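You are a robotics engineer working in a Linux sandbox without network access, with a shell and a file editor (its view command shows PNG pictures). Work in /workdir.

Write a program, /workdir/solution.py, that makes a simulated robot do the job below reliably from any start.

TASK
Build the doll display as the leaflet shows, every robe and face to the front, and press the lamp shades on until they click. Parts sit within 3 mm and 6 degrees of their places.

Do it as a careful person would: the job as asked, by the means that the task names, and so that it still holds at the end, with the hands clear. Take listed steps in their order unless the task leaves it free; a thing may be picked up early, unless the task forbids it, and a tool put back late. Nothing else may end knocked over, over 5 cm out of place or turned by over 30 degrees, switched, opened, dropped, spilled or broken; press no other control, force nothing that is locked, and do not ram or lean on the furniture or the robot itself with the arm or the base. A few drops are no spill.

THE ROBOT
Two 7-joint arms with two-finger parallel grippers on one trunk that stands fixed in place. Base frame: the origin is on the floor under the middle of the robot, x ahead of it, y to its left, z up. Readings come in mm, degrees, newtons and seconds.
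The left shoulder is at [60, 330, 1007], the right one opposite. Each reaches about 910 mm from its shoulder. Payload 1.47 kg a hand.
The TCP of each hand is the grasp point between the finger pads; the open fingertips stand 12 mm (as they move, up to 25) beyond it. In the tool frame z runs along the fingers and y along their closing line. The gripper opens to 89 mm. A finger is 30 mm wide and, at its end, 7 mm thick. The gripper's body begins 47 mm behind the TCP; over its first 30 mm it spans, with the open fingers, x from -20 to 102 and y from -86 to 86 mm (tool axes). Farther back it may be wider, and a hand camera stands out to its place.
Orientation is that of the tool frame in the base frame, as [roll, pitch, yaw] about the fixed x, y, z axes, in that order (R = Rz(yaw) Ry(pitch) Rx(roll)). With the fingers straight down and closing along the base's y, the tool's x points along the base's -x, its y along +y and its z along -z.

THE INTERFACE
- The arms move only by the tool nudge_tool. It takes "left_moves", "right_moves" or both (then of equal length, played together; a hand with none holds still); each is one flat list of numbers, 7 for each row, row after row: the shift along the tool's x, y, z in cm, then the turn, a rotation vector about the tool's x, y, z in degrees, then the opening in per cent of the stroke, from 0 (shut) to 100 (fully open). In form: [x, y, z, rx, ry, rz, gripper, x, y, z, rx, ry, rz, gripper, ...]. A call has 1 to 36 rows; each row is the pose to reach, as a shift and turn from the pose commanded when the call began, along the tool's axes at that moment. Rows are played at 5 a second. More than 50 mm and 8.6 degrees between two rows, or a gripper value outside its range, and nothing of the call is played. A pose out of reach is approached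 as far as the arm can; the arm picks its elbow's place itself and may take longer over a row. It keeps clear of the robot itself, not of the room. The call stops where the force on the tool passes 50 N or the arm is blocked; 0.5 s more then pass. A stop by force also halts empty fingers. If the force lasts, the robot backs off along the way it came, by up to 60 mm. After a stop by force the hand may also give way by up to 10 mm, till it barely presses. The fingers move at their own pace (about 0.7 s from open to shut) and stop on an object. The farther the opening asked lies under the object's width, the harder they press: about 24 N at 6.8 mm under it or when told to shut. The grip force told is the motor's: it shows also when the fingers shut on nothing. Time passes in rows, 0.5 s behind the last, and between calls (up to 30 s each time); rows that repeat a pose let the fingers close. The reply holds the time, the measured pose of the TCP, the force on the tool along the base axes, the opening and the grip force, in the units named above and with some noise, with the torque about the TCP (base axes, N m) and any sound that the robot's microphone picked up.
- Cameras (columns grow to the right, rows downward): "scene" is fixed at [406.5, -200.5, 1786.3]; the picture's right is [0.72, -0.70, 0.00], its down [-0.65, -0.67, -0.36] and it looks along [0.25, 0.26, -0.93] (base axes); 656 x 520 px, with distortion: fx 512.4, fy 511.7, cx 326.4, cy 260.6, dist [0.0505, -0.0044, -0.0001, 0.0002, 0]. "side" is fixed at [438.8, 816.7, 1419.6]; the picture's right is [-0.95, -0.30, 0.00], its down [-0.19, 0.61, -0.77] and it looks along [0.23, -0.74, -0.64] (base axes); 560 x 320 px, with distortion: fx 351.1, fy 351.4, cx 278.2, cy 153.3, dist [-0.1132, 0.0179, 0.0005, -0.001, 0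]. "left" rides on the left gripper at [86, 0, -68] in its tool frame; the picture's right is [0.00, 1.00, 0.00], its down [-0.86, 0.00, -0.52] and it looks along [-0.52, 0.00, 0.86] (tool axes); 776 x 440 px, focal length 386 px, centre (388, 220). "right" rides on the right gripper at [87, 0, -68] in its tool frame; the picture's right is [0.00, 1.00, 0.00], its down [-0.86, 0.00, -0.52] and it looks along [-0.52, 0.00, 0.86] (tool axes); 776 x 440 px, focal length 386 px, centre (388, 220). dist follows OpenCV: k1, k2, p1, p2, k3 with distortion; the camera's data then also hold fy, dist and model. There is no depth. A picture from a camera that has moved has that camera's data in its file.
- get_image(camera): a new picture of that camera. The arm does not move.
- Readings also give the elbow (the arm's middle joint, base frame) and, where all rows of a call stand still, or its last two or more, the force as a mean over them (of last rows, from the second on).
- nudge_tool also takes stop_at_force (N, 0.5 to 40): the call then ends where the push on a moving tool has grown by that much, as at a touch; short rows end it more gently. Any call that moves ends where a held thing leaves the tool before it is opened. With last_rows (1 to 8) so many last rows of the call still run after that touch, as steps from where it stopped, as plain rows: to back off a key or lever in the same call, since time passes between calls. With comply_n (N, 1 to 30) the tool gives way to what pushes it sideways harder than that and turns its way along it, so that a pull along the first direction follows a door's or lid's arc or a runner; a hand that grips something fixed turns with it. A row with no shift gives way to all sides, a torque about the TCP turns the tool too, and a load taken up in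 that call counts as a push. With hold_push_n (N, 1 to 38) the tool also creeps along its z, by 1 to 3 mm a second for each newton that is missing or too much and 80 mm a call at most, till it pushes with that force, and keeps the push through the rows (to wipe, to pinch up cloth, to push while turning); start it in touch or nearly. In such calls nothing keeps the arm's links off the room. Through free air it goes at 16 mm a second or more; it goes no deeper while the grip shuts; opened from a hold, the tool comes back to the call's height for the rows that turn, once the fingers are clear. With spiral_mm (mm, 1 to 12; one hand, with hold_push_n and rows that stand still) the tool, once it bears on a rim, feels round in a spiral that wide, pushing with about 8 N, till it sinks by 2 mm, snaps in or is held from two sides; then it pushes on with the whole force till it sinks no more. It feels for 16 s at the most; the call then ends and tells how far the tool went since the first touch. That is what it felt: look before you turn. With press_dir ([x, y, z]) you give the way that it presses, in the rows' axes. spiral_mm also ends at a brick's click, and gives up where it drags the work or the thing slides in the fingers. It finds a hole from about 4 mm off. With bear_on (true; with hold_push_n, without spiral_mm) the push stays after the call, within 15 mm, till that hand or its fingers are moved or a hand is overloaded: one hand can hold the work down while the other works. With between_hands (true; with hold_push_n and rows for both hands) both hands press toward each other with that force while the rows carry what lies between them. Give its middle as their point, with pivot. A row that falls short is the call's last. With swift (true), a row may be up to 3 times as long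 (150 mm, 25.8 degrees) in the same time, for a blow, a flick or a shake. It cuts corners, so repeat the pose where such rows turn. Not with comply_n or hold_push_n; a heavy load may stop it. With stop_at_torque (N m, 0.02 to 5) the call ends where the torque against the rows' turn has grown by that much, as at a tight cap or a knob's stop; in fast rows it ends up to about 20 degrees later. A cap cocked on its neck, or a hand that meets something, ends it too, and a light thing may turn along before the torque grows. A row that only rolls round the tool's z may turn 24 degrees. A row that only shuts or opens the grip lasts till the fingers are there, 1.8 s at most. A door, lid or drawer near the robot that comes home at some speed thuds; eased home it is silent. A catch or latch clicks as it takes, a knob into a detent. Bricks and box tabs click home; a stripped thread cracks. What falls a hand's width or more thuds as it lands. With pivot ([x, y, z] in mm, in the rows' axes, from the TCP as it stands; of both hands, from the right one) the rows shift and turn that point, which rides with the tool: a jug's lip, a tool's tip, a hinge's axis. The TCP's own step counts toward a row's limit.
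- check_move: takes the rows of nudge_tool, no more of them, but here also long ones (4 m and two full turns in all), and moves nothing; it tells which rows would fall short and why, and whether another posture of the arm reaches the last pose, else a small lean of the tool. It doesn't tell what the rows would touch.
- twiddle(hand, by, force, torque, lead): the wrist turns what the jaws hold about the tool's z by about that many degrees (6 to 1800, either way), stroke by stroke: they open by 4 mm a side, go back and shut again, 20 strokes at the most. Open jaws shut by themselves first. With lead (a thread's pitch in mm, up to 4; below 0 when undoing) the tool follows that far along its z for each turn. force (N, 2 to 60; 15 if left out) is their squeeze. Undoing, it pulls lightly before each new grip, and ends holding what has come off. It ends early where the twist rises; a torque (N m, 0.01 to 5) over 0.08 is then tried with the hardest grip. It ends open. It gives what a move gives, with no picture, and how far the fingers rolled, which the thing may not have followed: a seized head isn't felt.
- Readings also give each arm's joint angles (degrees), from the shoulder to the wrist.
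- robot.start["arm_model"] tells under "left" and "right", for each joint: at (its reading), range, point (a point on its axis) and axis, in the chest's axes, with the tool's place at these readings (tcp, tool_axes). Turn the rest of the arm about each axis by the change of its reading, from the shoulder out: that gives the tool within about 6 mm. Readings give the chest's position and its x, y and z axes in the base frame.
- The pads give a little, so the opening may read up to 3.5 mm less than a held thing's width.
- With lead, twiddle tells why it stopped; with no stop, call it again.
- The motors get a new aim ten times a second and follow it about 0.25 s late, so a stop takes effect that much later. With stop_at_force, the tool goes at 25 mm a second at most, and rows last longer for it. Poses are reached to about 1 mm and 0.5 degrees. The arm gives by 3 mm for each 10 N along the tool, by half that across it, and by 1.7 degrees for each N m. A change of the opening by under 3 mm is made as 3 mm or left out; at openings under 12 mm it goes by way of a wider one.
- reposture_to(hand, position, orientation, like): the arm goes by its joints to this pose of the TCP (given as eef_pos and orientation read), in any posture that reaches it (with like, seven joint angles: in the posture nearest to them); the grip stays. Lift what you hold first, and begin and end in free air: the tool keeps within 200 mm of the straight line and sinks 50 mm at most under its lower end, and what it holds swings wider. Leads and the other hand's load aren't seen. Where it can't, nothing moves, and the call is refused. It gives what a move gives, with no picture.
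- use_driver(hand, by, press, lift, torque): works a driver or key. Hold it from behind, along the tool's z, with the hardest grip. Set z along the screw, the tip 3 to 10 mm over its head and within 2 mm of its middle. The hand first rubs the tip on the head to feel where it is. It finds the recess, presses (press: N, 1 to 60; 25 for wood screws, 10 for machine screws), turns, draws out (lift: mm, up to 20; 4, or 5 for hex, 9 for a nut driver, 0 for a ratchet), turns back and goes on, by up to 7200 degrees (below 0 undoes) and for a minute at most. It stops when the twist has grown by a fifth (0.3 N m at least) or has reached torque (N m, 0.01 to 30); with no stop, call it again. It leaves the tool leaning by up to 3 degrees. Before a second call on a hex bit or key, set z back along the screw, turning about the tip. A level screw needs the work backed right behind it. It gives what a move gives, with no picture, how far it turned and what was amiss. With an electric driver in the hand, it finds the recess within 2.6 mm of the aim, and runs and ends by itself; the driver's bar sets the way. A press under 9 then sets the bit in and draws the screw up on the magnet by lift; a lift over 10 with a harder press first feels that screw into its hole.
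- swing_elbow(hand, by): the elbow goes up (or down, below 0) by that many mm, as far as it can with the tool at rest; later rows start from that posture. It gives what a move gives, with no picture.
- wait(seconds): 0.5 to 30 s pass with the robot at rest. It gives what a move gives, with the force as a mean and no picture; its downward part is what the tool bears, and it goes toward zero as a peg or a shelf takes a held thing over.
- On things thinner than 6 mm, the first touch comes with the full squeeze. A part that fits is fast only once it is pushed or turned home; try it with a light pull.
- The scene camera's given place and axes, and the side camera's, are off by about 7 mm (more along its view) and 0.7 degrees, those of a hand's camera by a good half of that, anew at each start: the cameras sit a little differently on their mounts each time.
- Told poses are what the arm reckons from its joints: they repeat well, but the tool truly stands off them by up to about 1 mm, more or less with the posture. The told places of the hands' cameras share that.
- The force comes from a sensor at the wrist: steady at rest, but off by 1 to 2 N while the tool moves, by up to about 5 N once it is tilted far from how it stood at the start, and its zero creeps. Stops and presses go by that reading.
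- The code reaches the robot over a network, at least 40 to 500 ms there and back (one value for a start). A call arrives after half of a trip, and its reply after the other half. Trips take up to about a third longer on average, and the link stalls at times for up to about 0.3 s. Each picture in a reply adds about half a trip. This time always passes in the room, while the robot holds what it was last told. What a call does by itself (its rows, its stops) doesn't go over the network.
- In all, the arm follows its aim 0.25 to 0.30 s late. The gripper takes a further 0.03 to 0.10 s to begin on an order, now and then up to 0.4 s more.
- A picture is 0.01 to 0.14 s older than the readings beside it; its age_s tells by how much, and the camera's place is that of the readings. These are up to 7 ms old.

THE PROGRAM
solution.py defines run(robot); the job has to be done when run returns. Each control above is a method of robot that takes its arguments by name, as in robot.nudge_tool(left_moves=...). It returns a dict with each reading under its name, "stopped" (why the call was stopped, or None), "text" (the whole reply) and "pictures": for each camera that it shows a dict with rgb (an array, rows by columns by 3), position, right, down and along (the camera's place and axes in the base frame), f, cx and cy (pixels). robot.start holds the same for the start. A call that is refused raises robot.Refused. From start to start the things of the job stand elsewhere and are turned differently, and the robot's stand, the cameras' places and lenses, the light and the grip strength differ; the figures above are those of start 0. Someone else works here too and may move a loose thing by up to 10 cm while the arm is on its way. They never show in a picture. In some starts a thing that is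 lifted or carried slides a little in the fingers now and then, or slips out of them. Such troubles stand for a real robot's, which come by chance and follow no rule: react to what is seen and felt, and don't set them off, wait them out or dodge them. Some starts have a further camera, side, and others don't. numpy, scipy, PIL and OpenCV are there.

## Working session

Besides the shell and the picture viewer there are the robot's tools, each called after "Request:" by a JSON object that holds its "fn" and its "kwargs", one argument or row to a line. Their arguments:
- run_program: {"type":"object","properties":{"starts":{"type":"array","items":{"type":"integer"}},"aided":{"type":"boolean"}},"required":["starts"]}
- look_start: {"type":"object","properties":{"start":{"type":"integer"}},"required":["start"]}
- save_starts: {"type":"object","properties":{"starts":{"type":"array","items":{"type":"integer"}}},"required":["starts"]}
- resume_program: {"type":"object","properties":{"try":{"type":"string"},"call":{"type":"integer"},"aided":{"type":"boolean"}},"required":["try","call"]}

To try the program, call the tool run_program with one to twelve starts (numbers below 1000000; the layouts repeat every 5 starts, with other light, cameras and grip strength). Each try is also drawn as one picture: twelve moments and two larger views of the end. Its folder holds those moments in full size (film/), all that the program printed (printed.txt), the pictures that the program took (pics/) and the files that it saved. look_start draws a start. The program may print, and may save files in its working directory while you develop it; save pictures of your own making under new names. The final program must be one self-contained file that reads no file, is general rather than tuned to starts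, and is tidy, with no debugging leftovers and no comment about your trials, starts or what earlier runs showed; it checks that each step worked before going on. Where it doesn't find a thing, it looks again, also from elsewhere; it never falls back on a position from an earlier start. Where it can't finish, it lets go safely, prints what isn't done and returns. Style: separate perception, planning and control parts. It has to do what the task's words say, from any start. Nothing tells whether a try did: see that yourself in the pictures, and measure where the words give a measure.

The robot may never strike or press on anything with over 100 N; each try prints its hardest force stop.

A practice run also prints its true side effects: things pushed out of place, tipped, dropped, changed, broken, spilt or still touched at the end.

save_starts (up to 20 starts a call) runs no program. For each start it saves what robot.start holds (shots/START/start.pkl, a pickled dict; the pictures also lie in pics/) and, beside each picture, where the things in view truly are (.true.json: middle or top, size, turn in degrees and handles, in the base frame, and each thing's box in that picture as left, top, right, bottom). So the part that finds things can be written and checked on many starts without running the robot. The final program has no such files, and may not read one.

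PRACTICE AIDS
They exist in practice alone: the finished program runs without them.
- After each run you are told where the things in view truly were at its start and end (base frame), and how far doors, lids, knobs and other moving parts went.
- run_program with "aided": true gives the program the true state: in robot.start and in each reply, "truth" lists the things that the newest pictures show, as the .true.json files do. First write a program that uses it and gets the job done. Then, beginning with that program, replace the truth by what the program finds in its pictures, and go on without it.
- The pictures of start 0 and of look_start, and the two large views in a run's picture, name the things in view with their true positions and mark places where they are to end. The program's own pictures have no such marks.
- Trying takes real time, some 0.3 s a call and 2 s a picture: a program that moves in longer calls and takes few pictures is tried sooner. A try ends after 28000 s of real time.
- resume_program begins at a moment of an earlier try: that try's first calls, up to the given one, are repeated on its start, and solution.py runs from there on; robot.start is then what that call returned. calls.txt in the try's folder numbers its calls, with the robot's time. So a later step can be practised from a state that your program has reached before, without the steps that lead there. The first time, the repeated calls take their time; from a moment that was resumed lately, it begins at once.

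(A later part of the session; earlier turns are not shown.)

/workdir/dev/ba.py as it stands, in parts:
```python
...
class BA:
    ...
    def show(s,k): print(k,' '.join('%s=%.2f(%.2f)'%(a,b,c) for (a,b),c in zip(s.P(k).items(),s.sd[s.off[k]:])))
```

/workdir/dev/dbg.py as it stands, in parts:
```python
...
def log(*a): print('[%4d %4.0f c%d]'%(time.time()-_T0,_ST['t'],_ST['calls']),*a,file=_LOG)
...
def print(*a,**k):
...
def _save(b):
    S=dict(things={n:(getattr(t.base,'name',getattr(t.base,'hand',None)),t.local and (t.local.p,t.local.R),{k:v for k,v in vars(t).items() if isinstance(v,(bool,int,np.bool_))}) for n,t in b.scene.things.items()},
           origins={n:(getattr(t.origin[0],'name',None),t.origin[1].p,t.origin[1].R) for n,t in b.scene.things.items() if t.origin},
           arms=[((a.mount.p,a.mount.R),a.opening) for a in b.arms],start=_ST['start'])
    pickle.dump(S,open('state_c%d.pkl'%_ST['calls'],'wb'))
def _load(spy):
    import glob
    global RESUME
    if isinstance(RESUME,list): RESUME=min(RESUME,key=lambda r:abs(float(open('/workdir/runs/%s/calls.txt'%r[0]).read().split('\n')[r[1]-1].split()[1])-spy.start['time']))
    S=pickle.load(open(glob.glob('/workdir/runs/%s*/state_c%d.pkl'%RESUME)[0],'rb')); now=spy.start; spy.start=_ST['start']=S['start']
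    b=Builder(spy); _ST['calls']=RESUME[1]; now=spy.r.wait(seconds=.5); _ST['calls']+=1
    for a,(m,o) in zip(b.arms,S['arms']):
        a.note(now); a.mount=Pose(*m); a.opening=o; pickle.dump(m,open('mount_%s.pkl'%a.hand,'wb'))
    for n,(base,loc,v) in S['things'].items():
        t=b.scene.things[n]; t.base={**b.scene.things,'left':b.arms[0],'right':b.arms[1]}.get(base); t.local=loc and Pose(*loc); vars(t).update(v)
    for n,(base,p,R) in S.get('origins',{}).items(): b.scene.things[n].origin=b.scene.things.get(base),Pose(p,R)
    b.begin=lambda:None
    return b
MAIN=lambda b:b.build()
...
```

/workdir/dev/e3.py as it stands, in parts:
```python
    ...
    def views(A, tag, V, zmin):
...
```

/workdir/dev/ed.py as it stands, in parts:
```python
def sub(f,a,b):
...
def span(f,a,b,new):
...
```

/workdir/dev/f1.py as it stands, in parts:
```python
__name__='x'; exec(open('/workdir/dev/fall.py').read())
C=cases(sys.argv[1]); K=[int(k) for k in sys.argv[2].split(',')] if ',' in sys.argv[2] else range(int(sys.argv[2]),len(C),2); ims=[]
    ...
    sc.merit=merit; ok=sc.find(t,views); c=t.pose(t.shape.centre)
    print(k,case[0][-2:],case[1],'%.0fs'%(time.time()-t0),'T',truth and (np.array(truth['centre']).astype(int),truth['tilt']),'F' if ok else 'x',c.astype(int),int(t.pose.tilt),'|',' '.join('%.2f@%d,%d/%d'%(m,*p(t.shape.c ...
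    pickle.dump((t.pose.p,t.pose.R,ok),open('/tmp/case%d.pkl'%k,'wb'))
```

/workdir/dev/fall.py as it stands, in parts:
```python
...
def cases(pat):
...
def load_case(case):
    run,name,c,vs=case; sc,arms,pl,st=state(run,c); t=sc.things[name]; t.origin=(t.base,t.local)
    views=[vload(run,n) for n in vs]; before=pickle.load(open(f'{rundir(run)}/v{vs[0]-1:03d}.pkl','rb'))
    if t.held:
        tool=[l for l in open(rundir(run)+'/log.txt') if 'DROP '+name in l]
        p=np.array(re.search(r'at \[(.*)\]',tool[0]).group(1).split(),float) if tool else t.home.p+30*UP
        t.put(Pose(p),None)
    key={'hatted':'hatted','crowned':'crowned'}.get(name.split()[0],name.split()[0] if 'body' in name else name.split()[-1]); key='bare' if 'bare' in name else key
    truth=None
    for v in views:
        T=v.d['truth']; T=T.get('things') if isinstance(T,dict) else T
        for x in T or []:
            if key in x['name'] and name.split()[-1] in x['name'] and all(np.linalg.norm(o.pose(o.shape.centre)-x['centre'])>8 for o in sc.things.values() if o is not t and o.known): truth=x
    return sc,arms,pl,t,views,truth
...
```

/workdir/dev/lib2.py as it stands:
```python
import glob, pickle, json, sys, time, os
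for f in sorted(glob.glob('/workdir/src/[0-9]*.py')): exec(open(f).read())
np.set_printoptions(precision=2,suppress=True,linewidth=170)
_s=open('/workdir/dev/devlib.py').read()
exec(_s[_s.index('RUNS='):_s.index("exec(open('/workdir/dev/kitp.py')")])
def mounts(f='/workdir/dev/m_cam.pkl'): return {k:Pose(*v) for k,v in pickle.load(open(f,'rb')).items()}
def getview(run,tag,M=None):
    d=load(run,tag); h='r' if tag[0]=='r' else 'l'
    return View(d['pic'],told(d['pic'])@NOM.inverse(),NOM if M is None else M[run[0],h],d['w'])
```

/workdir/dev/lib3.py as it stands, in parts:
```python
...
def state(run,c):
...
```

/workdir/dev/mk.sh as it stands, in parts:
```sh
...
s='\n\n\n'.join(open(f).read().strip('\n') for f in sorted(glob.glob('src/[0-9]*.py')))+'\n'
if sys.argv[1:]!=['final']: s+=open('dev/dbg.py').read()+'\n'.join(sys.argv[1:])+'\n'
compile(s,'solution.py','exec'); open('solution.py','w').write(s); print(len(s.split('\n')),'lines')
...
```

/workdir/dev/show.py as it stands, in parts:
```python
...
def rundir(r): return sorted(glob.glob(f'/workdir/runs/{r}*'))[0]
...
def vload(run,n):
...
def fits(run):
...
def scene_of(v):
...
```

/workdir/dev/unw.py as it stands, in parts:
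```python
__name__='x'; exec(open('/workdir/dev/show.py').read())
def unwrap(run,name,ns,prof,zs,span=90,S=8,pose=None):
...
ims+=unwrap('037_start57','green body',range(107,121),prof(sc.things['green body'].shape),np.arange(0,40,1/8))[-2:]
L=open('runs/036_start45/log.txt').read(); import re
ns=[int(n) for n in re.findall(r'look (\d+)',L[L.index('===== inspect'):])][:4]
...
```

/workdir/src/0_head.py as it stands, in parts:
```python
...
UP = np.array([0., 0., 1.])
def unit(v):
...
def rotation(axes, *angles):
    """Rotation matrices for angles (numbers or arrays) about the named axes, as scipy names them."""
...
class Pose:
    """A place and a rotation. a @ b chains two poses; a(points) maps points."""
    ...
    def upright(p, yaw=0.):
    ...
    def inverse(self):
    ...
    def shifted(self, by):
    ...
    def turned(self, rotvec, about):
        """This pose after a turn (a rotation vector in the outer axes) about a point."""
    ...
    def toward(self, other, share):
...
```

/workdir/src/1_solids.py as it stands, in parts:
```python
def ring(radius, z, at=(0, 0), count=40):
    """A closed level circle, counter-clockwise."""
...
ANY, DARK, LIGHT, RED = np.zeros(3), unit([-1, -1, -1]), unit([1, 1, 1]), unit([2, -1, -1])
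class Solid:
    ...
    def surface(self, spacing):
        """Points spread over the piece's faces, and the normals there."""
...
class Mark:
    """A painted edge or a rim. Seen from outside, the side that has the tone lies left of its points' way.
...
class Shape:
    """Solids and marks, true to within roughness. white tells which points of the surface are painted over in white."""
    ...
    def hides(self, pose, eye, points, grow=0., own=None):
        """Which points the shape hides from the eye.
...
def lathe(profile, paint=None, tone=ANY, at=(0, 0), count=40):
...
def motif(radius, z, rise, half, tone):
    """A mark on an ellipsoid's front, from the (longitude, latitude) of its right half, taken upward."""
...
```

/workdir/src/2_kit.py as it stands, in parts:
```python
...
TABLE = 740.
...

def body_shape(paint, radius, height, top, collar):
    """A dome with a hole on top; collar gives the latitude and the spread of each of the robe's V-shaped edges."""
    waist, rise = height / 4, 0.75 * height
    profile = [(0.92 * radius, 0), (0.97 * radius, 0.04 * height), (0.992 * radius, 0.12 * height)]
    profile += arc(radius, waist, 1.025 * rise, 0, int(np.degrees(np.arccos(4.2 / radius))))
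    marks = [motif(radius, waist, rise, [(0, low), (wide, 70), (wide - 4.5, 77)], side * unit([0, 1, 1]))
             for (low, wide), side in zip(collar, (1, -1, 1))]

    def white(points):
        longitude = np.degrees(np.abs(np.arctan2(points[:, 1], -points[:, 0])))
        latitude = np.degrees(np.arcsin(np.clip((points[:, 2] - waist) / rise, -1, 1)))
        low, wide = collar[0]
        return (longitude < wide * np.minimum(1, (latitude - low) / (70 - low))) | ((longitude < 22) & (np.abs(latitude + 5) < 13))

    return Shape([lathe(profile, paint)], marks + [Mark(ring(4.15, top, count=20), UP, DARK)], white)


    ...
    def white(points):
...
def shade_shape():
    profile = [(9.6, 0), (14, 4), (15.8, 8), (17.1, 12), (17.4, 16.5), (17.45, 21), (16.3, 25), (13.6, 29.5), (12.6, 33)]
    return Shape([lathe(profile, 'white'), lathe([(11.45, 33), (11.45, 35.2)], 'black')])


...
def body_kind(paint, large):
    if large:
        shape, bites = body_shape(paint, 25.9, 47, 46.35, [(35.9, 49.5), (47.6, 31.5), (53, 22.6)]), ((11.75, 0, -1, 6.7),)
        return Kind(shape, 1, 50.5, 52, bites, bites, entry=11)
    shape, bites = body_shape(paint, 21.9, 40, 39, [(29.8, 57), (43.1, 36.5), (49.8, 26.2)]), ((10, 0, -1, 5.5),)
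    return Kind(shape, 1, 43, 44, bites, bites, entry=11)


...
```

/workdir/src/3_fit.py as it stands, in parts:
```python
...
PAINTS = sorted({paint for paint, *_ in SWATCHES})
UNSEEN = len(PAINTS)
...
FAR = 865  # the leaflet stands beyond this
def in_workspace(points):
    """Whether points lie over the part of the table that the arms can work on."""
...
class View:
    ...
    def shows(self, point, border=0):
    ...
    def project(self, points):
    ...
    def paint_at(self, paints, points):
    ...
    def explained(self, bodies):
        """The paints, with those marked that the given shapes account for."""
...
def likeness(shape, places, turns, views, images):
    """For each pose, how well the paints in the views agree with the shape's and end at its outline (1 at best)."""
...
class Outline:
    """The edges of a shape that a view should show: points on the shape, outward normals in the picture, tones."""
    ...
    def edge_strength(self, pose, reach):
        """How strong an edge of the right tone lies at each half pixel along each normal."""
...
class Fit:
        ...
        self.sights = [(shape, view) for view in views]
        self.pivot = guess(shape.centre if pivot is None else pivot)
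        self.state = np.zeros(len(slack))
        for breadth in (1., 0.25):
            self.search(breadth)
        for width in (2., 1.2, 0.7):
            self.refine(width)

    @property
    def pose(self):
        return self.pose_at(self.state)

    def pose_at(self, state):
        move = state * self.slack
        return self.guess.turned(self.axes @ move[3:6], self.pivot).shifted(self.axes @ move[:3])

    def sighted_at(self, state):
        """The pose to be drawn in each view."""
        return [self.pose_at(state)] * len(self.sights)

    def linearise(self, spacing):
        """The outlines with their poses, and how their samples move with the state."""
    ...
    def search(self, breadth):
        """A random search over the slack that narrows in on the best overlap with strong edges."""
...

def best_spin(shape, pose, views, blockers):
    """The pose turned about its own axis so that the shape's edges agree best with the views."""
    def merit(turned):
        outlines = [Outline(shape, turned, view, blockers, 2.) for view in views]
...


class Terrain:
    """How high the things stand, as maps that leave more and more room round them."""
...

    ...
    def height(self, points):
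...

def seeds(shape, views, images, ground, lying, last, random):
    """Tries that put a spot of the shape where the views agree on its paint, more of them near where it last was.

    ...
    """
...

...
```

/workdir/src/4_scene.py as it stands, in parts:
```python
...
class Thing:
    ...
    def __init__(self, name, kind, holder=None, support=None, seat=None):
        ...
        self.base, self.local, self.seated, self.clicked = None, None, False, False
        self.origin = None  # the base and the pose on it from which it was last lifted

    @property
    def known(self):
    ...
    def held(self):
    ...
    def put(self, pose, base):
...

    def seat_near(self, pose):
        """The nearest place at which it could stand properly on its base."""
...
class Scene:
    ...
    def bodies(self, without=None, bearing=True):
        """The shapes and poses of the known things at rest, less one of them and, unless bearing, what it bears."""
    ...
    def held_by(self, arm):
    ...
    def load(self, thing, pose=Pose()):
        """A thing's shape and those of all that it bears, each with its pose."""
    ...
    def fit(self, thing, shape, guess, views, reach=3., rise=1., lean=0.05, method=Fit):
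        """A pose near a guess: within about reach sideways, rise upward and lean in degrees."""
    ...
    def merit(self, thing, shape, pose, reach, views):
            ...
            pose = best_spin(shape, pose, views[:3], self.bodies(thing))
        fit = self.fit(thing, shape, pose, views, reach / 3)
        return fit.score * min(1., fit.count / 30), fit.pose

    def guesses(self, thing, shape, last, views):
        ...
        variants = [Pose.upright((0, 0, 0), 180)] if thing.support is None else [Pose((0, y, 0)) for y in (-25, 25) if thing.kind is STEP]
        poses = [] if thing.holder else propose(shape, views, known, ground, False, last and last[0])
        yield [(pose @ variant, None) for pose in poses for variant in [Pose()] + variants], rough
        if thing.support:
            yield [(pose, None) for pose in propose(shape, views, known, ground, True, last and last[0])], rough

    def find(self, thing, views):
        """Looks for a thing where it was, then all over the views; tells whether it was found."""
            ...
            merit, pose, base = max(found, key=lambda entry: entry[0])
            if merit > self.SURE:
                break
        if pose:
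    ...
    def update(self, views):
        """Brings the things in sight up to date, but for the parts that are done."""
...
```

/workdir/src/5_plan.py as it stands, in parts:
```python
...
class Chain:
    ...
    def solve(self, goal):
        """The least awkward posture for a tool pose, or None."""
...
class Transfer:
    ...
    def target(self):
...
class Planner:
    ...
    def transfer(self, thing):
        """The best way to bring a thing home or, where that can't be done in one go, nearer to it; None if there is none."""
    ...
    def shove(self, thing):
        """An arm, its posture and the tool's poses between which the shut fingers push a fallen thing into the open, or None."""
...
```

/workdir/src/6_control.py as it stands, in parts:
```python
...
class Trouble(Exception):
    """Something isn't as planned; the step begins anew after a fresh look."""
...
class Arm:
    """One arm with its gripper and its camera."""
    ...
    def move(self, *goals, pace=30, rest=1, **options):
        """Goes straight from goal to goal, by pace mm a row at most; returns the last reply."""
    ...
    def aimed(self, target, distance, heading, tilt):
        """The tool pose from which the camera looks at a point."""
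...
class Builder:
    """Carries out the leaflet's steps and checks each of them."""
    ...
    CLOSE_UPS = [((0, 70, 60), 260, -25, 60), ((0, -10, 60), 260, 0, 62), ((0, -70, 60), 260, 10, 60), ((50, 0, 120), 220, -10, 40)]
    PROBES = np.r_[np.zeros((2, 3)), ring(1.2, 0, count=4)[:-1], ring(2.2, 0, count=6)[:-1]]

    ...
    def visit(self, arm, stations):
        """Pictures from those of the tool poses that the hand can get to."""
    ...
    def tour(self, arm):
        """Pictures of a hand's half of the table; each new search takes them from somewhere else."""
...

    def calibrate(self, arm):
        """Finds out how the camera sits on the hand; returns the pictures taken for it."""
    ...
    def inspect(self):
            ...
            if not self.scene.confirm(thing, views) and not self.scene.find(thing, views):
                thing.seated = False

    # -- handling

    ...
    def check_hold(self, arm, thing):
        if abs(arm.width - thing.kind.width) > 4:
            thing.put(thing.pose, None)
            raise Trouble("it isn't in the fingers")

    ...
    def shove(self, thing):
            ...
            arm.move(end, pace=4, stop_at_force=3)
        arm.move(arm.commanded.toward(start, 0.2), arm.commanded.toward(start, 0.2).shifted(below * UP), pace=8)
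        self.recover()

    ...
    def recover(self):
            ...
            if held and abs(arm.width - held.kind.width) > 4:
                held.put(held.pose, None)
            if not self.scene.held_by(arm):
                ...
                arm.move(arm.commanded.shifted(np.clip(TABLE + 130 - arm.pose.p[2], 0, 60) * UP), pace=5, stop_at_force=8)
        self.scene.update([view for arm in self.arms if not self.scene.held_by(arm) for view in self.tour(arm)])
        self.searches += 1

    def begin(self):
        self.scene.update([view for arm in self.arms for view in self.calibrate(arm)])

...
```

View /tmp/a.png

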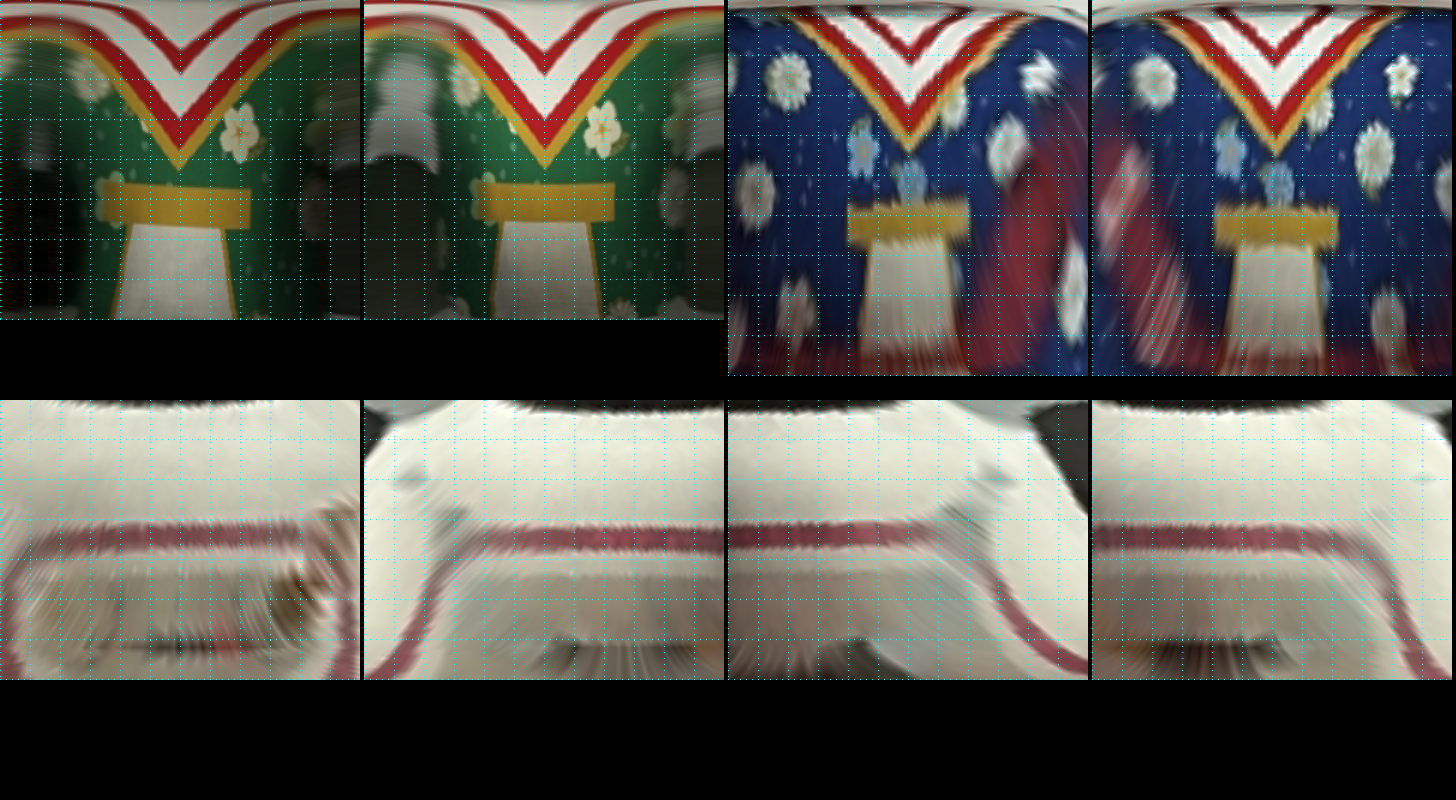

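```bash
cd /workdir; cat dev/ed.py; cp -r src src_037b; python3 - <<'E'
exec(open('dev/ed.py').read())
import re
def rep(f,a,b):
    s=open(f).read(); assert s.count(a)==1,(f,a,s.count(a)); open(f,'w').write(s.replace(a,b))
K='src/2_kit.py'; F='src/3_fit.py'
rep(K,'''def body_shape(paint, radius, height, top, collar):
    """A dome with a hole on top; collar gives the latitude and the spread of each of the robe's V-shaped edges."""''',
'''def bore(radius):
    """The mouth of the hole in a thing's underside."""
    return Mark(ring(radius, 0, count=20)[::-1], -UP, DARK)


def body_shape(paint, radius, height, top, collar, sash):
    """A dome with holes. collar gives the latitude and the spread of the robe's V-shaped edges, sash where its apron ends."""''')
rep(K,'''             for (low, wide), side in zip(collar, (1, -1, 1))]
''','''             for (low, wide), side in zip(collar, (1, -1, 1))]
    hem, belt = np.degrees([10.6 / radius, 8.55 / radius])
    marks += [motif(radius, waist, rise, [(0, -18), (hem, -18), (belt, sash), (0, sash)], unit([0, 0.5, 1])), bore(4.15)]
''')
rep(K,"| ((longitude < 22) & (np.abs(latitude + 5) < 13))","| ((longitude < belt) & (latitude > -18) & (latitude < sash))")
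rep(K,"(53, 22.6)]), ((11.75","(53, 22.6)], 7.4), ((11.75")
rep(K,"(49.8, 26.2)]), ((10","(49.8, 26.2)], 4.2), ((10")
rep(K,'''    return Shape([lathe(profile, 'white'), lathe([(11.45, 33), (11.45, 35.2)], 'black')])''',
'''    stripe = [Mark(ring(17.42, z), ring(1, 0), side * unit([0.3, 1, 0.8]), 0.35) for z, side in ((16.4, -1), (19.6, 1))]
    return Shape([lathe(profile, 'white'), lathe([(11.45, 33), (11.45, 35.2)], 'black')], stripe + [bore(3.3)])''')
s=open(F).read(); a=s.index('def best_spin'); b=s.index('class Terrain')
s=s[:a]+'''def whiteness(shape, pose, views, blockers):
    """Points all over a shape's main solid, each with the pixels that show it white less those that show the solid's paint."""
    main, pixels = shape.solids[0], 0
    points, normals = main.surface(main.radius / 20)
    points, normals = pose(points), normals @ pose.R.T
    for view in views:
        rays, found = view.camera.p - points, view.paint_at(view.paints, points)
        facing = np.sum(normals * unit(rays), axis=1)
        shown = (facing > 0.2) & ~shape.hides(pose, view.camera.p, points, -0.5, np.zeros(len(points), int))
        for other, other_pose in blockers:
            shown[shown] &= ~other.hides(other_pose, view.camera.p, points[shown])
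        sign = 1 * np.isin(found, [PAINTS.index('white'), PAINTS.index('grey')]) - (found == PAINTS.index(main.paint))
        pixels = pixels + sign * shown * facing * (main.radius / 20 * view.f) ** 2 / np.sum(rays ** 2, axis=1)
    return points, pixels


def best_spin(shape, pose, views, blockers):
    """The pose turned about its own axis so that the shape's edges and white patches agree best with the views."""
    points, pixels = whiteness(shape, pose, views, blockers) if shape.white else (None, None)

    def merit(turned):
        outlines = [Outline(shape, turned, view, blockers, 2.) for view in views]
        strength = np.concatenate([[]] + [o.edge_strength(turned, 2)[:, 2:-2].max(1) for o in outlines if len(o.points)])
        patches = pixels @ shape.white(turned.inverse()(points)) if shape.white else 0
        return np.sum(strength / (strength + 15) - 0.4) + patches / WP
    best = max((pose @ Pose.upright((0, 0, 0), spin) for spin in range(0, 360, 8)), key=merit)
    return best if merit(best) > merit(pose) + TH else pose


WP, TH = 15, 4
'''+s[b:]
open(F,'w').write(s)
E
cat > dev/sp.py <<'E'
# spin test on recorded single views: collects edge and patch merits for all spins
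__name__='x'; exec(open('/workdir/dev/show.py').read()); import re
out=[]
for run in sys.argv[2:]:
    T={}
    for l in open(rundir(run)+'/log.txt'):
        m=re.search(r'fit (.*?) (held)? \[([\d, ]+)\] OK.*TRUE.*yaw (\S+) tilt (\d+)',l)
        if m and int(m.group(5))<4: T[m.group(1),m.group(3)]=(float(m.group(4)),m.group(2))
    seen=set()
    for name,ns,p,R,s in fits(run):
        key=(name,', '.join(map(str,ns)))
        if key not in T or key in seen or not('head' in name or 'body' in name) or 'block' in name or len(ns)==2: continue
        seen.add(key)
        if 'body' in name and len(seen)%3: continue
        V=[vload(run,n) for n in ns[:3]]; sc=scene_of(V[-1]); t=sc.things[name]; pose=Pose(p,R); pose=pose@Pose.upright((0,0,0),T[key][0]-pose.yaw)
        B=[(s,q) for s,q in sc.bodies(t) if np.linalg.norm(q.p-p)<200]; pts,pix=whiteness(t.shape,pose,V,B); E=[];P=[]
        for spin in range(0,360,8):
            tu=pose@Pose.upright((0,0,0),spin); O=[Outline(t.shape,tu,v,B,2.) for v in V]
            st=np.concatenate([[]]+[o.edge_strength(tu,2)[:,2:-2].max(1) for o in O if len(o.points)])
            E.append(np.sum(st/(st+15)-.4)); P.append(pix@t.shape.white(tu.inverse()(pts)))
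        out.append((run,name,ns,T[key][1],np.array(E),np.array(P)))
pickle.dump(out,open(sys.argv[1],'wb'))
E
export OMP_NUM_THREADS=1; (timeout 560 python3 dev/sp.py /tmp/sp1.pkl 036_start43 036_start44 036_start45 036_start46 036_start47 037_start58 &) ; time timeout 560 python3 dev/sp.py /tmp/sp2.pkl 036_start48 036_start49 036_start50 036_start51 036_start52 037_start53
```

```text
def sub(f,a,b):
    import glob
    f=glob.glob(f'/workdir/src/{f}*')[0] if isinstance(f,int) else f
    s=open(f).read(); assert s.count(a)==1,(f,a,s.count(a)); open(f,'w').write(s.replace(a,b))
def span(f,a,b,new):
    import glob
    f=glob.glob(f'/workdir/src/{f}*')[0] if isinstance(f,int) else f
    s=open(f).read(); assert s.count(a)==1,(f,a,s.count(a)); i=s.index(a); j=s.index(b,i) if b else len(s); open(f,'w').write(s[:i]+new+s[j:])
real	1m16.908s
user	1m10.558s
sys	0m5.731s
```

```bash
cd /workdir; sleep 8; cat > /tmp/spe.py <<'E'
import pickle,numpy as np
D=pickle.load(open('/tmp/sp1.pkl','rb'))+pickle.load(open('/tmp/sp2.pkl','rb')); sp=(np.arange(0,360,8)+180)%360-180
print(len(D))
for WP in (1e9,40,20,10,5,2.5):
  for TH in (4,6,9):
    o=[]
    for g in ('body','bare','hatted','crowned'):
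        S=[d for d in D if g in d[1]]; fs=0; fix=0; n=0
        for d in S:
            M=d[4]+d[5]/WP; b=M.argmax(); fs+= abs(sp[b])>12 and M[b]>M[0]+TH
            for k in (3,7,8,15,22,37,38,42):
                n+=1; fix+= abs(sp[b])<=12 and M[b]>M[k]+TH
        o.append('%s false %d/%d fix %.2f'%(g,fs,len(S),fix/n))
    print(WP,TH,' | '.join(o))
for d in D:
    M=d[4]+d[5]/10; b=M.argmax()
    if abs(sp[b])>12 and M[b]>M[0]+3: print(d[:4],sp[b],'E %.1f P %.1f'%(d[4][b]-d[4][0],d[5][b]-d[5][0]))
E
python3 /tmp/spe.py
```

```text
707
1000000000.0 4 body false 0/176 fix 0.98 | bare false 10/330 fix 0.97 | hatted false 0/98 fix 1.00 | crowned false 5/103 fix 0.60
1000000000.0 6 body false 0/176 fix 0.98 | bare false 8/330 fix 0.97 | hatted false 0/98 fix 1.00 | crowned false 2/103 fix 0.54
1000000000.0 9 body false 0/176 fix 0.98 | bare false 0/330 fix 0.94 | hatted false 0/98 fix 1.00 | crowned false 0/103 fix 0.48
40 4 body false 0/176 fix 0.98 | bare false 10/330 fix 0.97 | hatted false 0/98 fix 1.00 | crowned false 0/103 fix 0.72
40 6 body false 0/176 fix 0.98 | bare false 8/330 fix 0.97 | hatted false 0/98 fix 1.00 | crowned false 0/103 fix 0.63
40 9 body false 0/176 fix 0.98 | bare false 0/330 fix 0.96 | hatted false 0/98 fix 1.00 | crowned false 0/103 fix 0.55
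20 4 body false 1/176 fix 0.98 | bare false 10/330 fix 0.97 | hatted false 0/98 fix 1.00 | crowned false 0/103 fix 0.72
20 6 body false 1/176 fix 0.98 | bare false 7/330 fix 0.97 | hatted false 0/98 fix 1.00 | crowned false 0/103 fix 0.63
20 9 body false 0/176 fix 0.98 | bare false 0/330 fix 0.97 | hatted false 0/98 fix 1.00 | crowned false 0/103 fix 0.55
10 4 body false 1/176 fix 0.98 | bare false 10/330 fix 0.97 | hatted false 0/98 fix 1.00 | crowned false 11/103 fix 0.60
10 6 body false 1/176 fix 0.98 | bare false 7/330 fix 0.97 | hatted false 0/98 fix 1.00 | crowned false 2/103 fix 0.56
10 9 body false 1/176 fix 0.98 | bare false 0/330 fix 0.97 | hatted false 0/98 fix 1.00 | crowned false 0/103 fix 0.51
5 4 body false 2/176 fix 0.98 | bare false 10/330 fix 0.97 | hatted false 0/98 fix 1.00 | crowned false 30/103 fix 0.52
5 6 body false 1/176 fix 0.98 | bare false 7/330 fix 0.97 | hatted false 0/98 fix 1.00 | crowned false 26/103 fix 0.50
5 9 body false 1/176 fix 0.98 | bare false 0/330 fix 0.97 | hatted false 0/98 fix 1.00 | crowned false 20/103 fix 0.48
2.5 4 body false 3/176 fix 0.98 | bare false 10/330 fix 0.97 | hatted false 0/98 fix 1.00 | crowned false 47/103 fix 0.50
2.5 6 body false 2/176 fix 0.98 | bare false 7/330 fix 0.97 | hatted false 0/98 fix 1.00 | crowned false 42/103 fix 0.49
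2.5 9 body false 2/176 fix 0.98 | bare false 0/330 fix 0.97 | hatted false 0/98 fix 1.00 | crowned false 33/103 fix 0.48
('036_start44', 'crowned head', [38], None) -120 E -6.0 P 103.4
('036_start44', 'crowned head', [40], 'held') -56 E -3.4 P 66.5
('036_start44', 'crowned head', [41], 'held') -56 E -2.3 P 69.8
('036_start45', 'crowned head', [38], None) -120 E -6.7 P 101.7
('036_start45', 'crowned head', [39], 'held') -120 E -7.6 P 108.4
('036_start45', 'crowned head', [40], 'held') -64 E -3.6 P 77.0
('036_start45', 'crowned head', [41], 'held') -64 E -3.6 P 79.5
('036_start46', 'crowned head', [40], 'held') -64 E -3.5 P 75.6
('036_start48', 'crowned head', [38], None) -120 E -4.6 P 113.4
('036_start48', 'crowned head', [39], 'held') -120 E -5.7 P 101.0
('036_start48', 'crowned head', [42], 'held') 56 E -0.7 P 39.1
('036_start49', 'crowned head', [41], 'held') -120 E -6.1 P 96.8
('036_start49', 'crowned head', [42], 'held') -64 E -4.0 P 73.5
('036_start50', 'crowned head', [38], None) -120 E -3.0 P 104.4
('036_start50', 'crowned head', [39], 'held') -120 E -1.4 P 65.6
('036_start51', 'crowned head', [38], None) -120 E -3.7 P 91.8
('036_start51', 'crowned head', [39], 'held') -120 E -1.9 P 62.6
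('037_start53', 'blue body', [36], 'held') 120 E 0.1 P 118.5
('037_start53', 'right bare head', [295], None) -40 E 5.3 P 0.0
('037_start53', 'right bare head', [297], None) -40 E 6.3 P 0.0
('037_start53', 'right bare head', [310], None) -40 E 6.4 P 0.0
('037_start53', 'right bare head', [312], None) -40 E 6.0 P 0.0
('037_start53', 'right bare head', [325], None) -40 E 6.0 P -1.0
('037_start53', 'right bare head', [327], None) -40 E 6.6 P 0.0
('037_start53', 'right bare head', [340], None) -40 E 6.6 P 0.5
('037_start53', 'right bare head', [342], None) -32 E 6.5 P 0.0
('037_start53', 'right bare head', [355], None) -40 E 6.1 P 0.0
('037_start53', 'right bare head', [357], None) -32 E 6.8 P 0.0
```

```bash
cd /workdir; sed -i 's/view.camera.p, points, -0.5, np.zeros/view.camera.p, points, 0.6, np.zeros/' src/3_fit.py; export OMP_NUM_THREADS=1; (timeout 560 python3 dev/sp.py /tmp/sp1.pkl 036_start43 036_start44 036_start45 036_start46 036_start47 037_start58 &) ; timeout 560 python3 dev/sp.py /tmp/sp2.pkl 036_start48 036_start49 036_start50 036_start51 036_start52 037_start53; sleep 8; python3 /tmp/spe.py | sed -n '5,16p;20,24p'
```

```text
40 4 body false 0/176 fix 0.98 | bare false 10/330 fix 0.97 | hatted false 0/98 fix 1.00 | crowned false 5/103 fix 0.61
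40 6 body false 0/176 fix 0.98 | bare false 8/330 fix 0.97 | hatted false 0/98 fix 1.00 | crowned false 2/103 fix 0.55
40 9 body false 0/176 fix 0.98 | bare false 0/330 fix 0.96 | hatted false 0/98 fix 1.00 | crowned false 0/103 fix 0.49
20 4 body false 1/176 fix 0.98 | bare false 10/330 fix 0.97 | hatted false 0/98 fix 1.00 | crowned false 5/103 fix 0.62
20 6 body false 1/176 fix 0.98 | bare false 7/330 fix 0.97 | hatted false 0/98 fix 1.00 | crowned false 1/103 fix 0.55
20 9 body false 0/176 fix 0.98 | bare false 0/330 fix 0.97 | hatted false 0/98 fix 1.00 | crowned false 0/103 fix 0.49
10 4 body false 1/176 fix 0.98 | bare false 10/330 fix 0.97 | hatted false 0/98 fix 1.00 | crowned false 5/103 fix 0.62
10 6 body false 1/176 fix 0.98 | bare false 7/330 fix 0.97 | hatted false 0/98 fix 1.00 | crowned false 1/103 fix 0.56
10 9 body false 1/176 fix 0.98 | bare false 0/330 fix 0.97 | hatted false 0/98 fix 1.00 | crowned false 0/103 fix 0.50
5 4 body false 2/176 fix 0.98 | bare false 10/330 fix 0.97 | hatted false 0/98 fix 1.00 | crowned false 5/103 fix 0.63
5 6 body false 1/176 fix 0.98 | bare false 7/330 fix 0.97 | hatted false 0/98 fix 1.00 | crowned false 1/103 fix 0.57
5 9 body false 1/176 fix 0.98 | bare false 0/330 fix 0.97 | hatted false 0/98 fix 1.00 | crowned false 0/103 fix 0.51
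('036_start47', 'crowned head', [42], None) 120 E 3.3 P 0.0
('037_start58', 'crowned head', [54], None) 120 E 4.9 P 3.7
('037_start58', 'crowned head', [55], 'held') 120 E 5.5 P 0.0
('037_start58', 'crowned head', [56], 'held') 120 E 5.2 P 0.0
('037_start58', 'crowned head', [57], 'held') 120 E 7.4 P 0.0
```

```bash
cd /workdir; python3 - <<'E'
exec(open('dev/ed.py').read())
sub(3,"points, 0.6, np.zeros","points, -0.4, np.zeros")
sub(3,"patches / WP","patches / 30"); sub(3,"merit(pose) + TH","merit(pose) + 8"); sub(3,"WP, TH = 15, 4\n","")
span(3,"def seeds(",None,'''def nearness(places, point):
    """From 1 at a point down to 0 far from it; 1 everywhere without a point."""
    return 1 if point is None else 1 / (1 + np.sum((places[:, :2] - point[:2]) ** 2, axis=1) / 100 ** 2)


def seeds(shape, views, images, ground, lying, missed, random):
    """Tries that put a spot of the shape where the views agree on its paint, more of them near where it was missed.

    A try is x and y of the middle, heading, lean and spin.
    """
    points, _, paints = shape.spots
    cells = np.mgrid[488:FAR:4, -556:660:4].reshape(2, -1).T
    places = np.c_[cells, ground.height(cells) + (10 if lying else shape.centre[2])]
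    found = np.array([view.paint_at(image, places) for view, image in zip(views, images)])
    tries = []
    for paint in np.unique(paints):
        votes = nearness(cells, missed) * (np.sum(found == paint, axis=0) / (np.sum(found != UNSEEN, axis=0) + 0.5)) ** 3 + 1e-12
        count = int(300 + 2000 * np.mean(paints == paint))
        angles = random.uniform(0, 360, (count, 3)) * [1, 0.5 * lying, lying]
        spots = np.einsum('nij,nj->ni', rotation('ZYZ', *angles.T), random.choice(points[paints == paint], count) - shape.centre)
        tries.append(np.c_[random.choice(cells, count, p=votes / votes.sum()) - 0.7 * spots[:, :2], angles])
    return np.concatenate(tries)


def leaders(order, places, axes, radius, count):
    """The best few tries of each of several groups that differ in place or axis; no place has more than five of the groups."""
    groups = []
    while len(order) and len(groups) < count:
        here = np.linalg.norm(places - places[order[0]], axis=1) < radius
        alike = here[order] & (axes[order] @ axes[order[0]] > 0.75)
        groups.append(order[alike][:6])
        order = order[~(here[order] if sum(here[group[0]] for group in groups) >= 5 else alike)]
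    return groups


def propose(shape, views, known, ground, lying, missed):
    """Likely poses of a shape that rests on the ground, upright or lying in any way; best first."""
    random, images = np.random.default_rng(0), [view.explained(known) for view in views]
    tries = seeds(shape, views, images, ground, lying, missed, random)
    scatter = np.array([0.4 * shape.radius] * 2 + [40, 25 * lying, 60 * lying])
    corners, count = shape.points[ConvexHull(shape.points).vertices], 12 if lying else 3
    corners = corners[::1 + len(corners) // 100] - shape.centre
    for _ in range(6):
        turns = rotation('ZYZ', *tries[:, 2:].T)
        hulls = corners @ turns.transpose(0, 2, 1)
        places = np.c_[tries[:, :2], np.max(ground.height(hulls[..., :2] + tries[:, None, :2]) - hulls[..., 2], axis=1)] - turns @ shape.centre
        merit = likeness(shape, places, turns, views, images) * in_workspace(tries) * (0.7 + 0.3 * nearness(tries, missed))
        groups = leaders(np.argsort(-merit), tries[:, :2], turns[:, :, 2], min(shape.radius, 30), count + 2)
        best = [(merit[group[0]], Pose(places[group[0]], turns[group[0]])) for group in groups]
        tries = tries[np.concatenate(groups)]
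        tries = np.r_[tries, random.choice(tries, 200 * count) + scatter * random.normal(size=(200 * count, 5))]
        scatter = 0.55 * scatter
    return [pose for merit, pose in best[:count] if merit > 0.2]
''')
sub(4,"""        self.origin = None  # the base and the pose on it from which it was last lifted
""","""        self.origin = None  # the base and the pose on it from which it was last lifted
        self.missed = None  # where it should have been, while it hasn't been seen again from close by
""")
sub(4,"""    @property
    def top(self):""","""    @property
    def middle(self):
        return self.pose(self.shape.centre)

    @property
    def top(self):""")
sub(4,"""    def seat_near(self""","""    def miss(self):
        \"\"\"Notes that it isn't where it should be, or no longer in the fingers.\"\"\"
        self.put(self.pose, None if self.held else self.base)
        self.missed = self.middle if self.missed is None else self.missed

    def seat_near(self""")
sub(4,"False, last and last[0])","False, thing.missed)"); sub(4,"True, last and last[0])","True, thing.missed)")
sub(4,"""            if merit > self.SURE:
                break""","""            if merit > self.SURE and thing.missed is None and pose.tilt < 8:
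                break""")
sub(6,"""                thing.seated = False
                raise Trouble(f"the {thing.name} isn't where it was")
""","""                thing.miss()
                raise Trouble(f"the {thing.name} isn't where it was")
        thing.missed = None
""")
sub(6,"""            thing.put(thing.pose, None)
            raise Trouble("it isn't in""","""            thing.miss()
            raise Trouble("it isn't in""")
sub(6,"held.put(held.pose, None)","held.miss()")
sub(6,"""        self.scene.update([view for arm in self.arms if not self.scene.held_by(arm) for view in self.tour(arm)])
        self.searches += 1
""","""        self.survey([view for arm in self.arms if not self.scene.held_by(arm) for view in self.tour(arm)])
        self.searches += 1

    def survey(self, views):
        \"\"\"Brings the scene up to date, with close looks at where things were missed and at those that lie about.\"\"\"
        missed = {thing: thing.missed for thing in self.scene.parts if thing.missed is not None}
        views = views + [view for point in missed.values() for view in self.circle(point)]
        self.scene.update(views)
        for thing in self.scene.parts:
            if thing.known and thing.base is None and not thing.seated and np.linalg.norm(thing.middle - missed.get(thing, 0)) > 60:
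                self.scene.find(thing, views + self.circle(thing.middle))
""")
sub(6,"""        self.scene.update([view for arm in self.arms for view in self.calibrate(arm)])""","""        self.survey([view for arm in self.arms for view in self.calibrate(arm)])""")
sub(6,"""    def calibrate(self, arm):""","""    def circle(self, point):
        \"\"\"Close pictures of the spot under a point from several sides, by the free hand that gets to most of them.\"\"\"
        def stations(arm):
            poses = [arm.aimed(np.r_[point[:2], TABLE + 25], 250, heading * arm.side, tilt) for heading, tilt in self.SIDES]
            return [pose for pose in poses if arm.chain.solve(pose) is not None][:4]

        arms = [arm for arm in self.arms if not self.scene.held_by(arm)]
        arm = max(arms, key=lambda arm: len(stations(arm)) + arm.side * point[1] / 500)
        return self.visit(arm, stations(arm))

    def calibrate(self, arm):""")
sub(6,"""    PROBES =""","""    # The left hand's headings and tilts for a close look from several sides, the most telling first.
    SIDES = [(0, 60), (-75, 55), (0, 25), (60, 55), (-110, 45), (-40, 40), (30, 50), (0, 45), (-40, 65)]
    PROBES =""")
E
cat > /tmp/c.py <<'E'
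exec(open('/workdir/dev/lib3.py').read())
sc,arms,pl,st=state('037_start53',77)
for a in arms: a.mount=Pose(*pickle.load(open('/workdir/runs/037_start53/mount_%s.pkl'%a.hand,'rb')))
for x in (500,560,650,750,800,850):
    o=[]
    for y in (0,150,300,500):
        a=arms[0]; o.append(''.join('x' if a.chain.solve(Arm.aimed(a,np.array([x,y,TABLE+25]),250,h,t)) is not None else '.' for h,t in Builder.SIDES))
    print(x,o)
E
python3 /tmp/c.py
```

```text
500 ['xxxxxxxxx', 'xxxxxxxxx', '.xxxxxxxx', 'xxxxxxxxx']
560 ['xxxxxxxxx', 'xxxxxxxxx', 'xxxxxxxxx', 'xxxx.xxxx']
650 ['xxx.xxxxx', 'xxxxxxxxx', 'xxxxxxxxx', 'xxxx.xxxx']
750 ['xxx..xxxx', 'xxxx.xxxx', 'xxxx.xxxx', 'x.xx.xxxx']
800 ['xxx..xxxx', 'xxx..xxxx', 'xxxx.xxxx', 'x.xx.xxxx']
850 ['xx...x.xx', 'x.x..xxxx', 'x.xx.xxxx', 'x.xx.xxxx']
```

```bash
cd /workdir; python3 - <<'E'
exec(open('dev/ed.py').read())
sub(4,"""        fit = self.fit(thing, shape, pose, views, reach / 3)
        return fit.score * min(1., fit.count / 30), fit.pose""","""        fit = self.fit(thing, shape, pose, views, reach / 3)
        return fit.score * min(1., fit.count / 30) - 0.04 * (pose.tilt > 5), fit.pose""")
sub(4,"""near a guess (0 to 1), and the pose at which they do.\"\"\"""","""near a guess (0 to 1; a leaning pose counts less), and the pose at which they do.\"\"\"""")
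sub(6,"""        arm.move(arm.commanded.toward(start, 0.2), arm.commanded.toward(start, 0.2).shifted(below * UP), pace=8)
""","""        thing.missed = thing.middle + arm.commanded.p - start.p
        arm.move(arm.commanded.toward(start, 0.2), arm.commanded.toward(start, 0.2).shifted(below * UP), pace=8)
""")
sub('dev/fall.py',"        t.put(Pose(p),None)\n","        t.put(Pose(p),None)\n    t.miss()\n")
sub('dev/dbg.py',"for t in b.scene.things.items() if t.origin" if 0 else "           arms=[((a.mount.p","           missed={n:t.missed for n,t in b.scene.things.items()},arms=[((a.mount.p")
sub('dev/dbg.py',"    b.begin=lambda:None\n","    for n,m in S.get('missed',{}).items(): b.scene.things[n].missed=m\n    b.begin=lambda:None\n")
s=open('dev/f1.py').read().replace("flush=True)\n","flush=True)\n    if ok: tr=pl.transfer(t); print('      plan',tr and (getattr(tr.base,'name',None),int(tr.target.tilt)) or ('shove',pl.shove(t) is not None),flush=True)\n"); open('dev/f1.py','w').write(s)
E
export OMP_NUM_THREADS=1; (timeout 570 python3 dev/f1.py '037_start5[34678]' 0 > /tmp/f0.txt 2>&1 &) ; timeout 570 python3 dev/f1.py '037_start5[34678]' 1 >/tmp/f1.txt 2>&1; sleep 20; cat /tmp/f0.txt /tmp/f1.txt | sed -z 's/\n      plan/ plan/g' | sort -n
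```

```text
0 53 blue body 21s T (array([763,  69, 823]), 0) F [763  69 823] 0 | 0.96@763,69/0 0.62@764,69/7 0.54@765,70/99 plan ('step', 0)
1 53 purple body 19s T (array([688, -28, 783]), 0) F [688 -28 784] 0 | 0.92@688,-28/0 0.89@688,-28/1 0.59@688,-27/90 plan ('step', 0)
2 53 left stem 17s T None F [621 247 750] 92 | 0.90@621,247/92 0.71@624,247/80 0.52@622,248/109 plan ('step', 0)
3 53 right shade 18s T None F [ 796 -268  757] 91 | 0.87@796,-268/91 0.84@796,-268/90 0.81@796,-269/90 plan ('shove', False)
4 53 middle bare head 15s T (array([676, -69, 770]), 61) F [675 -69 767] 52 | 0.78@675,-69/52 0.44@675,60/0 0.39@724,262/173 plan ('yellow body', 0)
5 54 hatted head 16s T (array([ 733, -158,  776]), 87) F [ 733 -158  774] 87 | 0.85@733,-158/87 0.63@727,-162/107 0.61@733,-159/135 plan ('shove', False)
6 54 crowned head 18s T (array([605, -76, 752]), 88) F [ 728 -161  774] 83 | 0.85@728,-161/83 0.85@605,-76/86 0.78@605,-72/104 plan ('shove', False)
7 54 left shade 20s T None F [705  55 776] 117 | 0.88@705,55/117 0.57@702,57/0 0.52@705,55/128 plan (None, 90)
8 54 green body 18s T (array([ 638, -213,  760]), 0) F [ 638 -213  760] 0 | 0.96@638,-213/0 0.83@638,-213/4 0.58@637,-211/96 plan ('dais', 0)
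9 54 left bare head 20s T (array([690, -43, 770]), 65) F [689 -42 769] 65 | 0.83@689,-42/65 0.75@685,-39/147 0.73@687,-41/151 plan ('pink body', 0)
10 56 blue body 20s T (array([ 805, -171,  763]), 104) F [ 805 -172  762] 104 | 0.76@805,-172/104 0.62@805,-171/73 0.57@814,-174/98 plan ('step', 0)
11 56 hatted head 21s T (array([711,  80, 771]), 100) F [711  79 770] 98 | 0.81@711,79/98 0.66@713,71/97 0.62@714,77/52 plan ('shove', False)
12 56 crowned head 21s T (array([698, -37, 772]), 94) F [699 -38 771] 97 | 0.89@699,-38/97 0.88@699,-38/96 0.77@710,75/53 plan (None, 89)
13 56 left stem 22s T None x [691 172 847] 0 | 0.54@692,-39/20 0.50@665,205/131 0.48@660,199/15
14 56 left bare head 21s T (array([ 737, -117,  754]), 120) F [ 738 -119  753] 118 | 0.89@738,-119/118 0.79@696,-68/97 0.79@696,-68/96 plan ('shove', False)
15 56 middle bare head 20s T (array([607, -75, 751]), 71) F [608 -75 750] 69 | 0.83@608,-75/69 0.80@696,-69/96 0.71@609,-82/129 plan ('head block', 0)
16 56 pink tree 30s T None F [592  41 756] 82 | 0.81@592,41/82 0.51@578,35/116 0.50@590,43/43 plan ('dais', 0)
17 57 purple body 21s T (array([688,   6, 783]), 0) F [687   5 785] 0 | 0.94@687,5/0 0.55@686,1/113 0.53@688,5/6 plan ('step', 0)
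18 57 left stem 21s T (array([654, 285, 761]), 65) F [654 284 760] 65 | 0.89@654,284/65 0.71@656,285/115 0.32@667,289/166 plan ('shove', False)
19 57 green body 20s T (array([ 555, -112,  759]), 104) F [ 556 -112  758] 105 | 0.86@556,-112/105 0.64@547,-111/95 0.57@554,-113/12 plan (None, 90)
20 58 crowned head 17s T (array([ 699, -182,  773]), 0) F [ 698 -183  773] 0 | 0.87@698,-183/0 0.53@698,-184/129 0.51@698,-181/101 plan ('purple body', 0)
21 58 left shade 13s T None x [ 663 -118  827] 0 | 0.10@657,-116/0 0.04@510,10/64 0.00@511,-13/0
22 58 right shade 16s T None F [ 784 -340  757] 0 | 0.88@784,-340/0 0.88@784,-340/0 0.83@784,-340/1 plan ('right stem', 0)
23 58 yellow body 18s T (array([600, -26, 760]), 0) F [600 -27 760] 0 | 0.90@600,-27/0 0.75@600,-27/3 0.43@596,-31/119 plan ('dais', 0)
24 58 green tree 26s T None F [666 372 754] 84 | 0.72@666,372/84 0.53@665,369/122 0.44@663,368/170 plan (None, 89)
25 58 pink tree 28s T None F [642  88 771] 51 | 0.73@642,88/51 0.53@652,94/0 0.51@647,88/133 plan ('shove', False)
```

```bash
cd /workdir; cat > dev/f2.py <<'E'
__name__='x'; exec(open('/workdir/dev/fall.py').read())
C=cases(sys.argv[1]); ims=[]
for k in map(int,sys.argv[2].split(',')):
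    sc,arms,pl,t,views,truth=load_case(C[k]); p,R,ok=pickle.load(open('/tmp/case%d.pkl'%k,'rb')); t.put(Pose(p,R),None); c=t.middle
    for v in sorted([v for v in views if v.shows(c,50)],key=lambda v:np.linalg.norm(v.camera.p-c))[:1]:
        r=int(100*v.f/np.linalg.norm(v.camera.p-c)); u,w=v.project(c).astype(int); im=np.pad(v.rgb,((r,r),(r,r),(0,0)))[w:w+2*r,u:u+2*r].astype(np.uint8)
        im=cv2.resize(im,(380,380),interpolation=cv2.INTER_CUBIC); cv2.putText(im,str(k),(3,22),0,.8,(0,255,255),2); ims.append(im)
ims+=[0*ims[0]]*(-len(ims)%4); cv2.imwrite('/tmp/a.png',np.vstack([np.hstack(ims[i:i+4]) for i in range(0,len(ims),4)])[...,::-1])
E
python3 dev/f2.py '037_start5[34678]' 3,5,11,14,18,25,13,7
```

```text
(no output)
```

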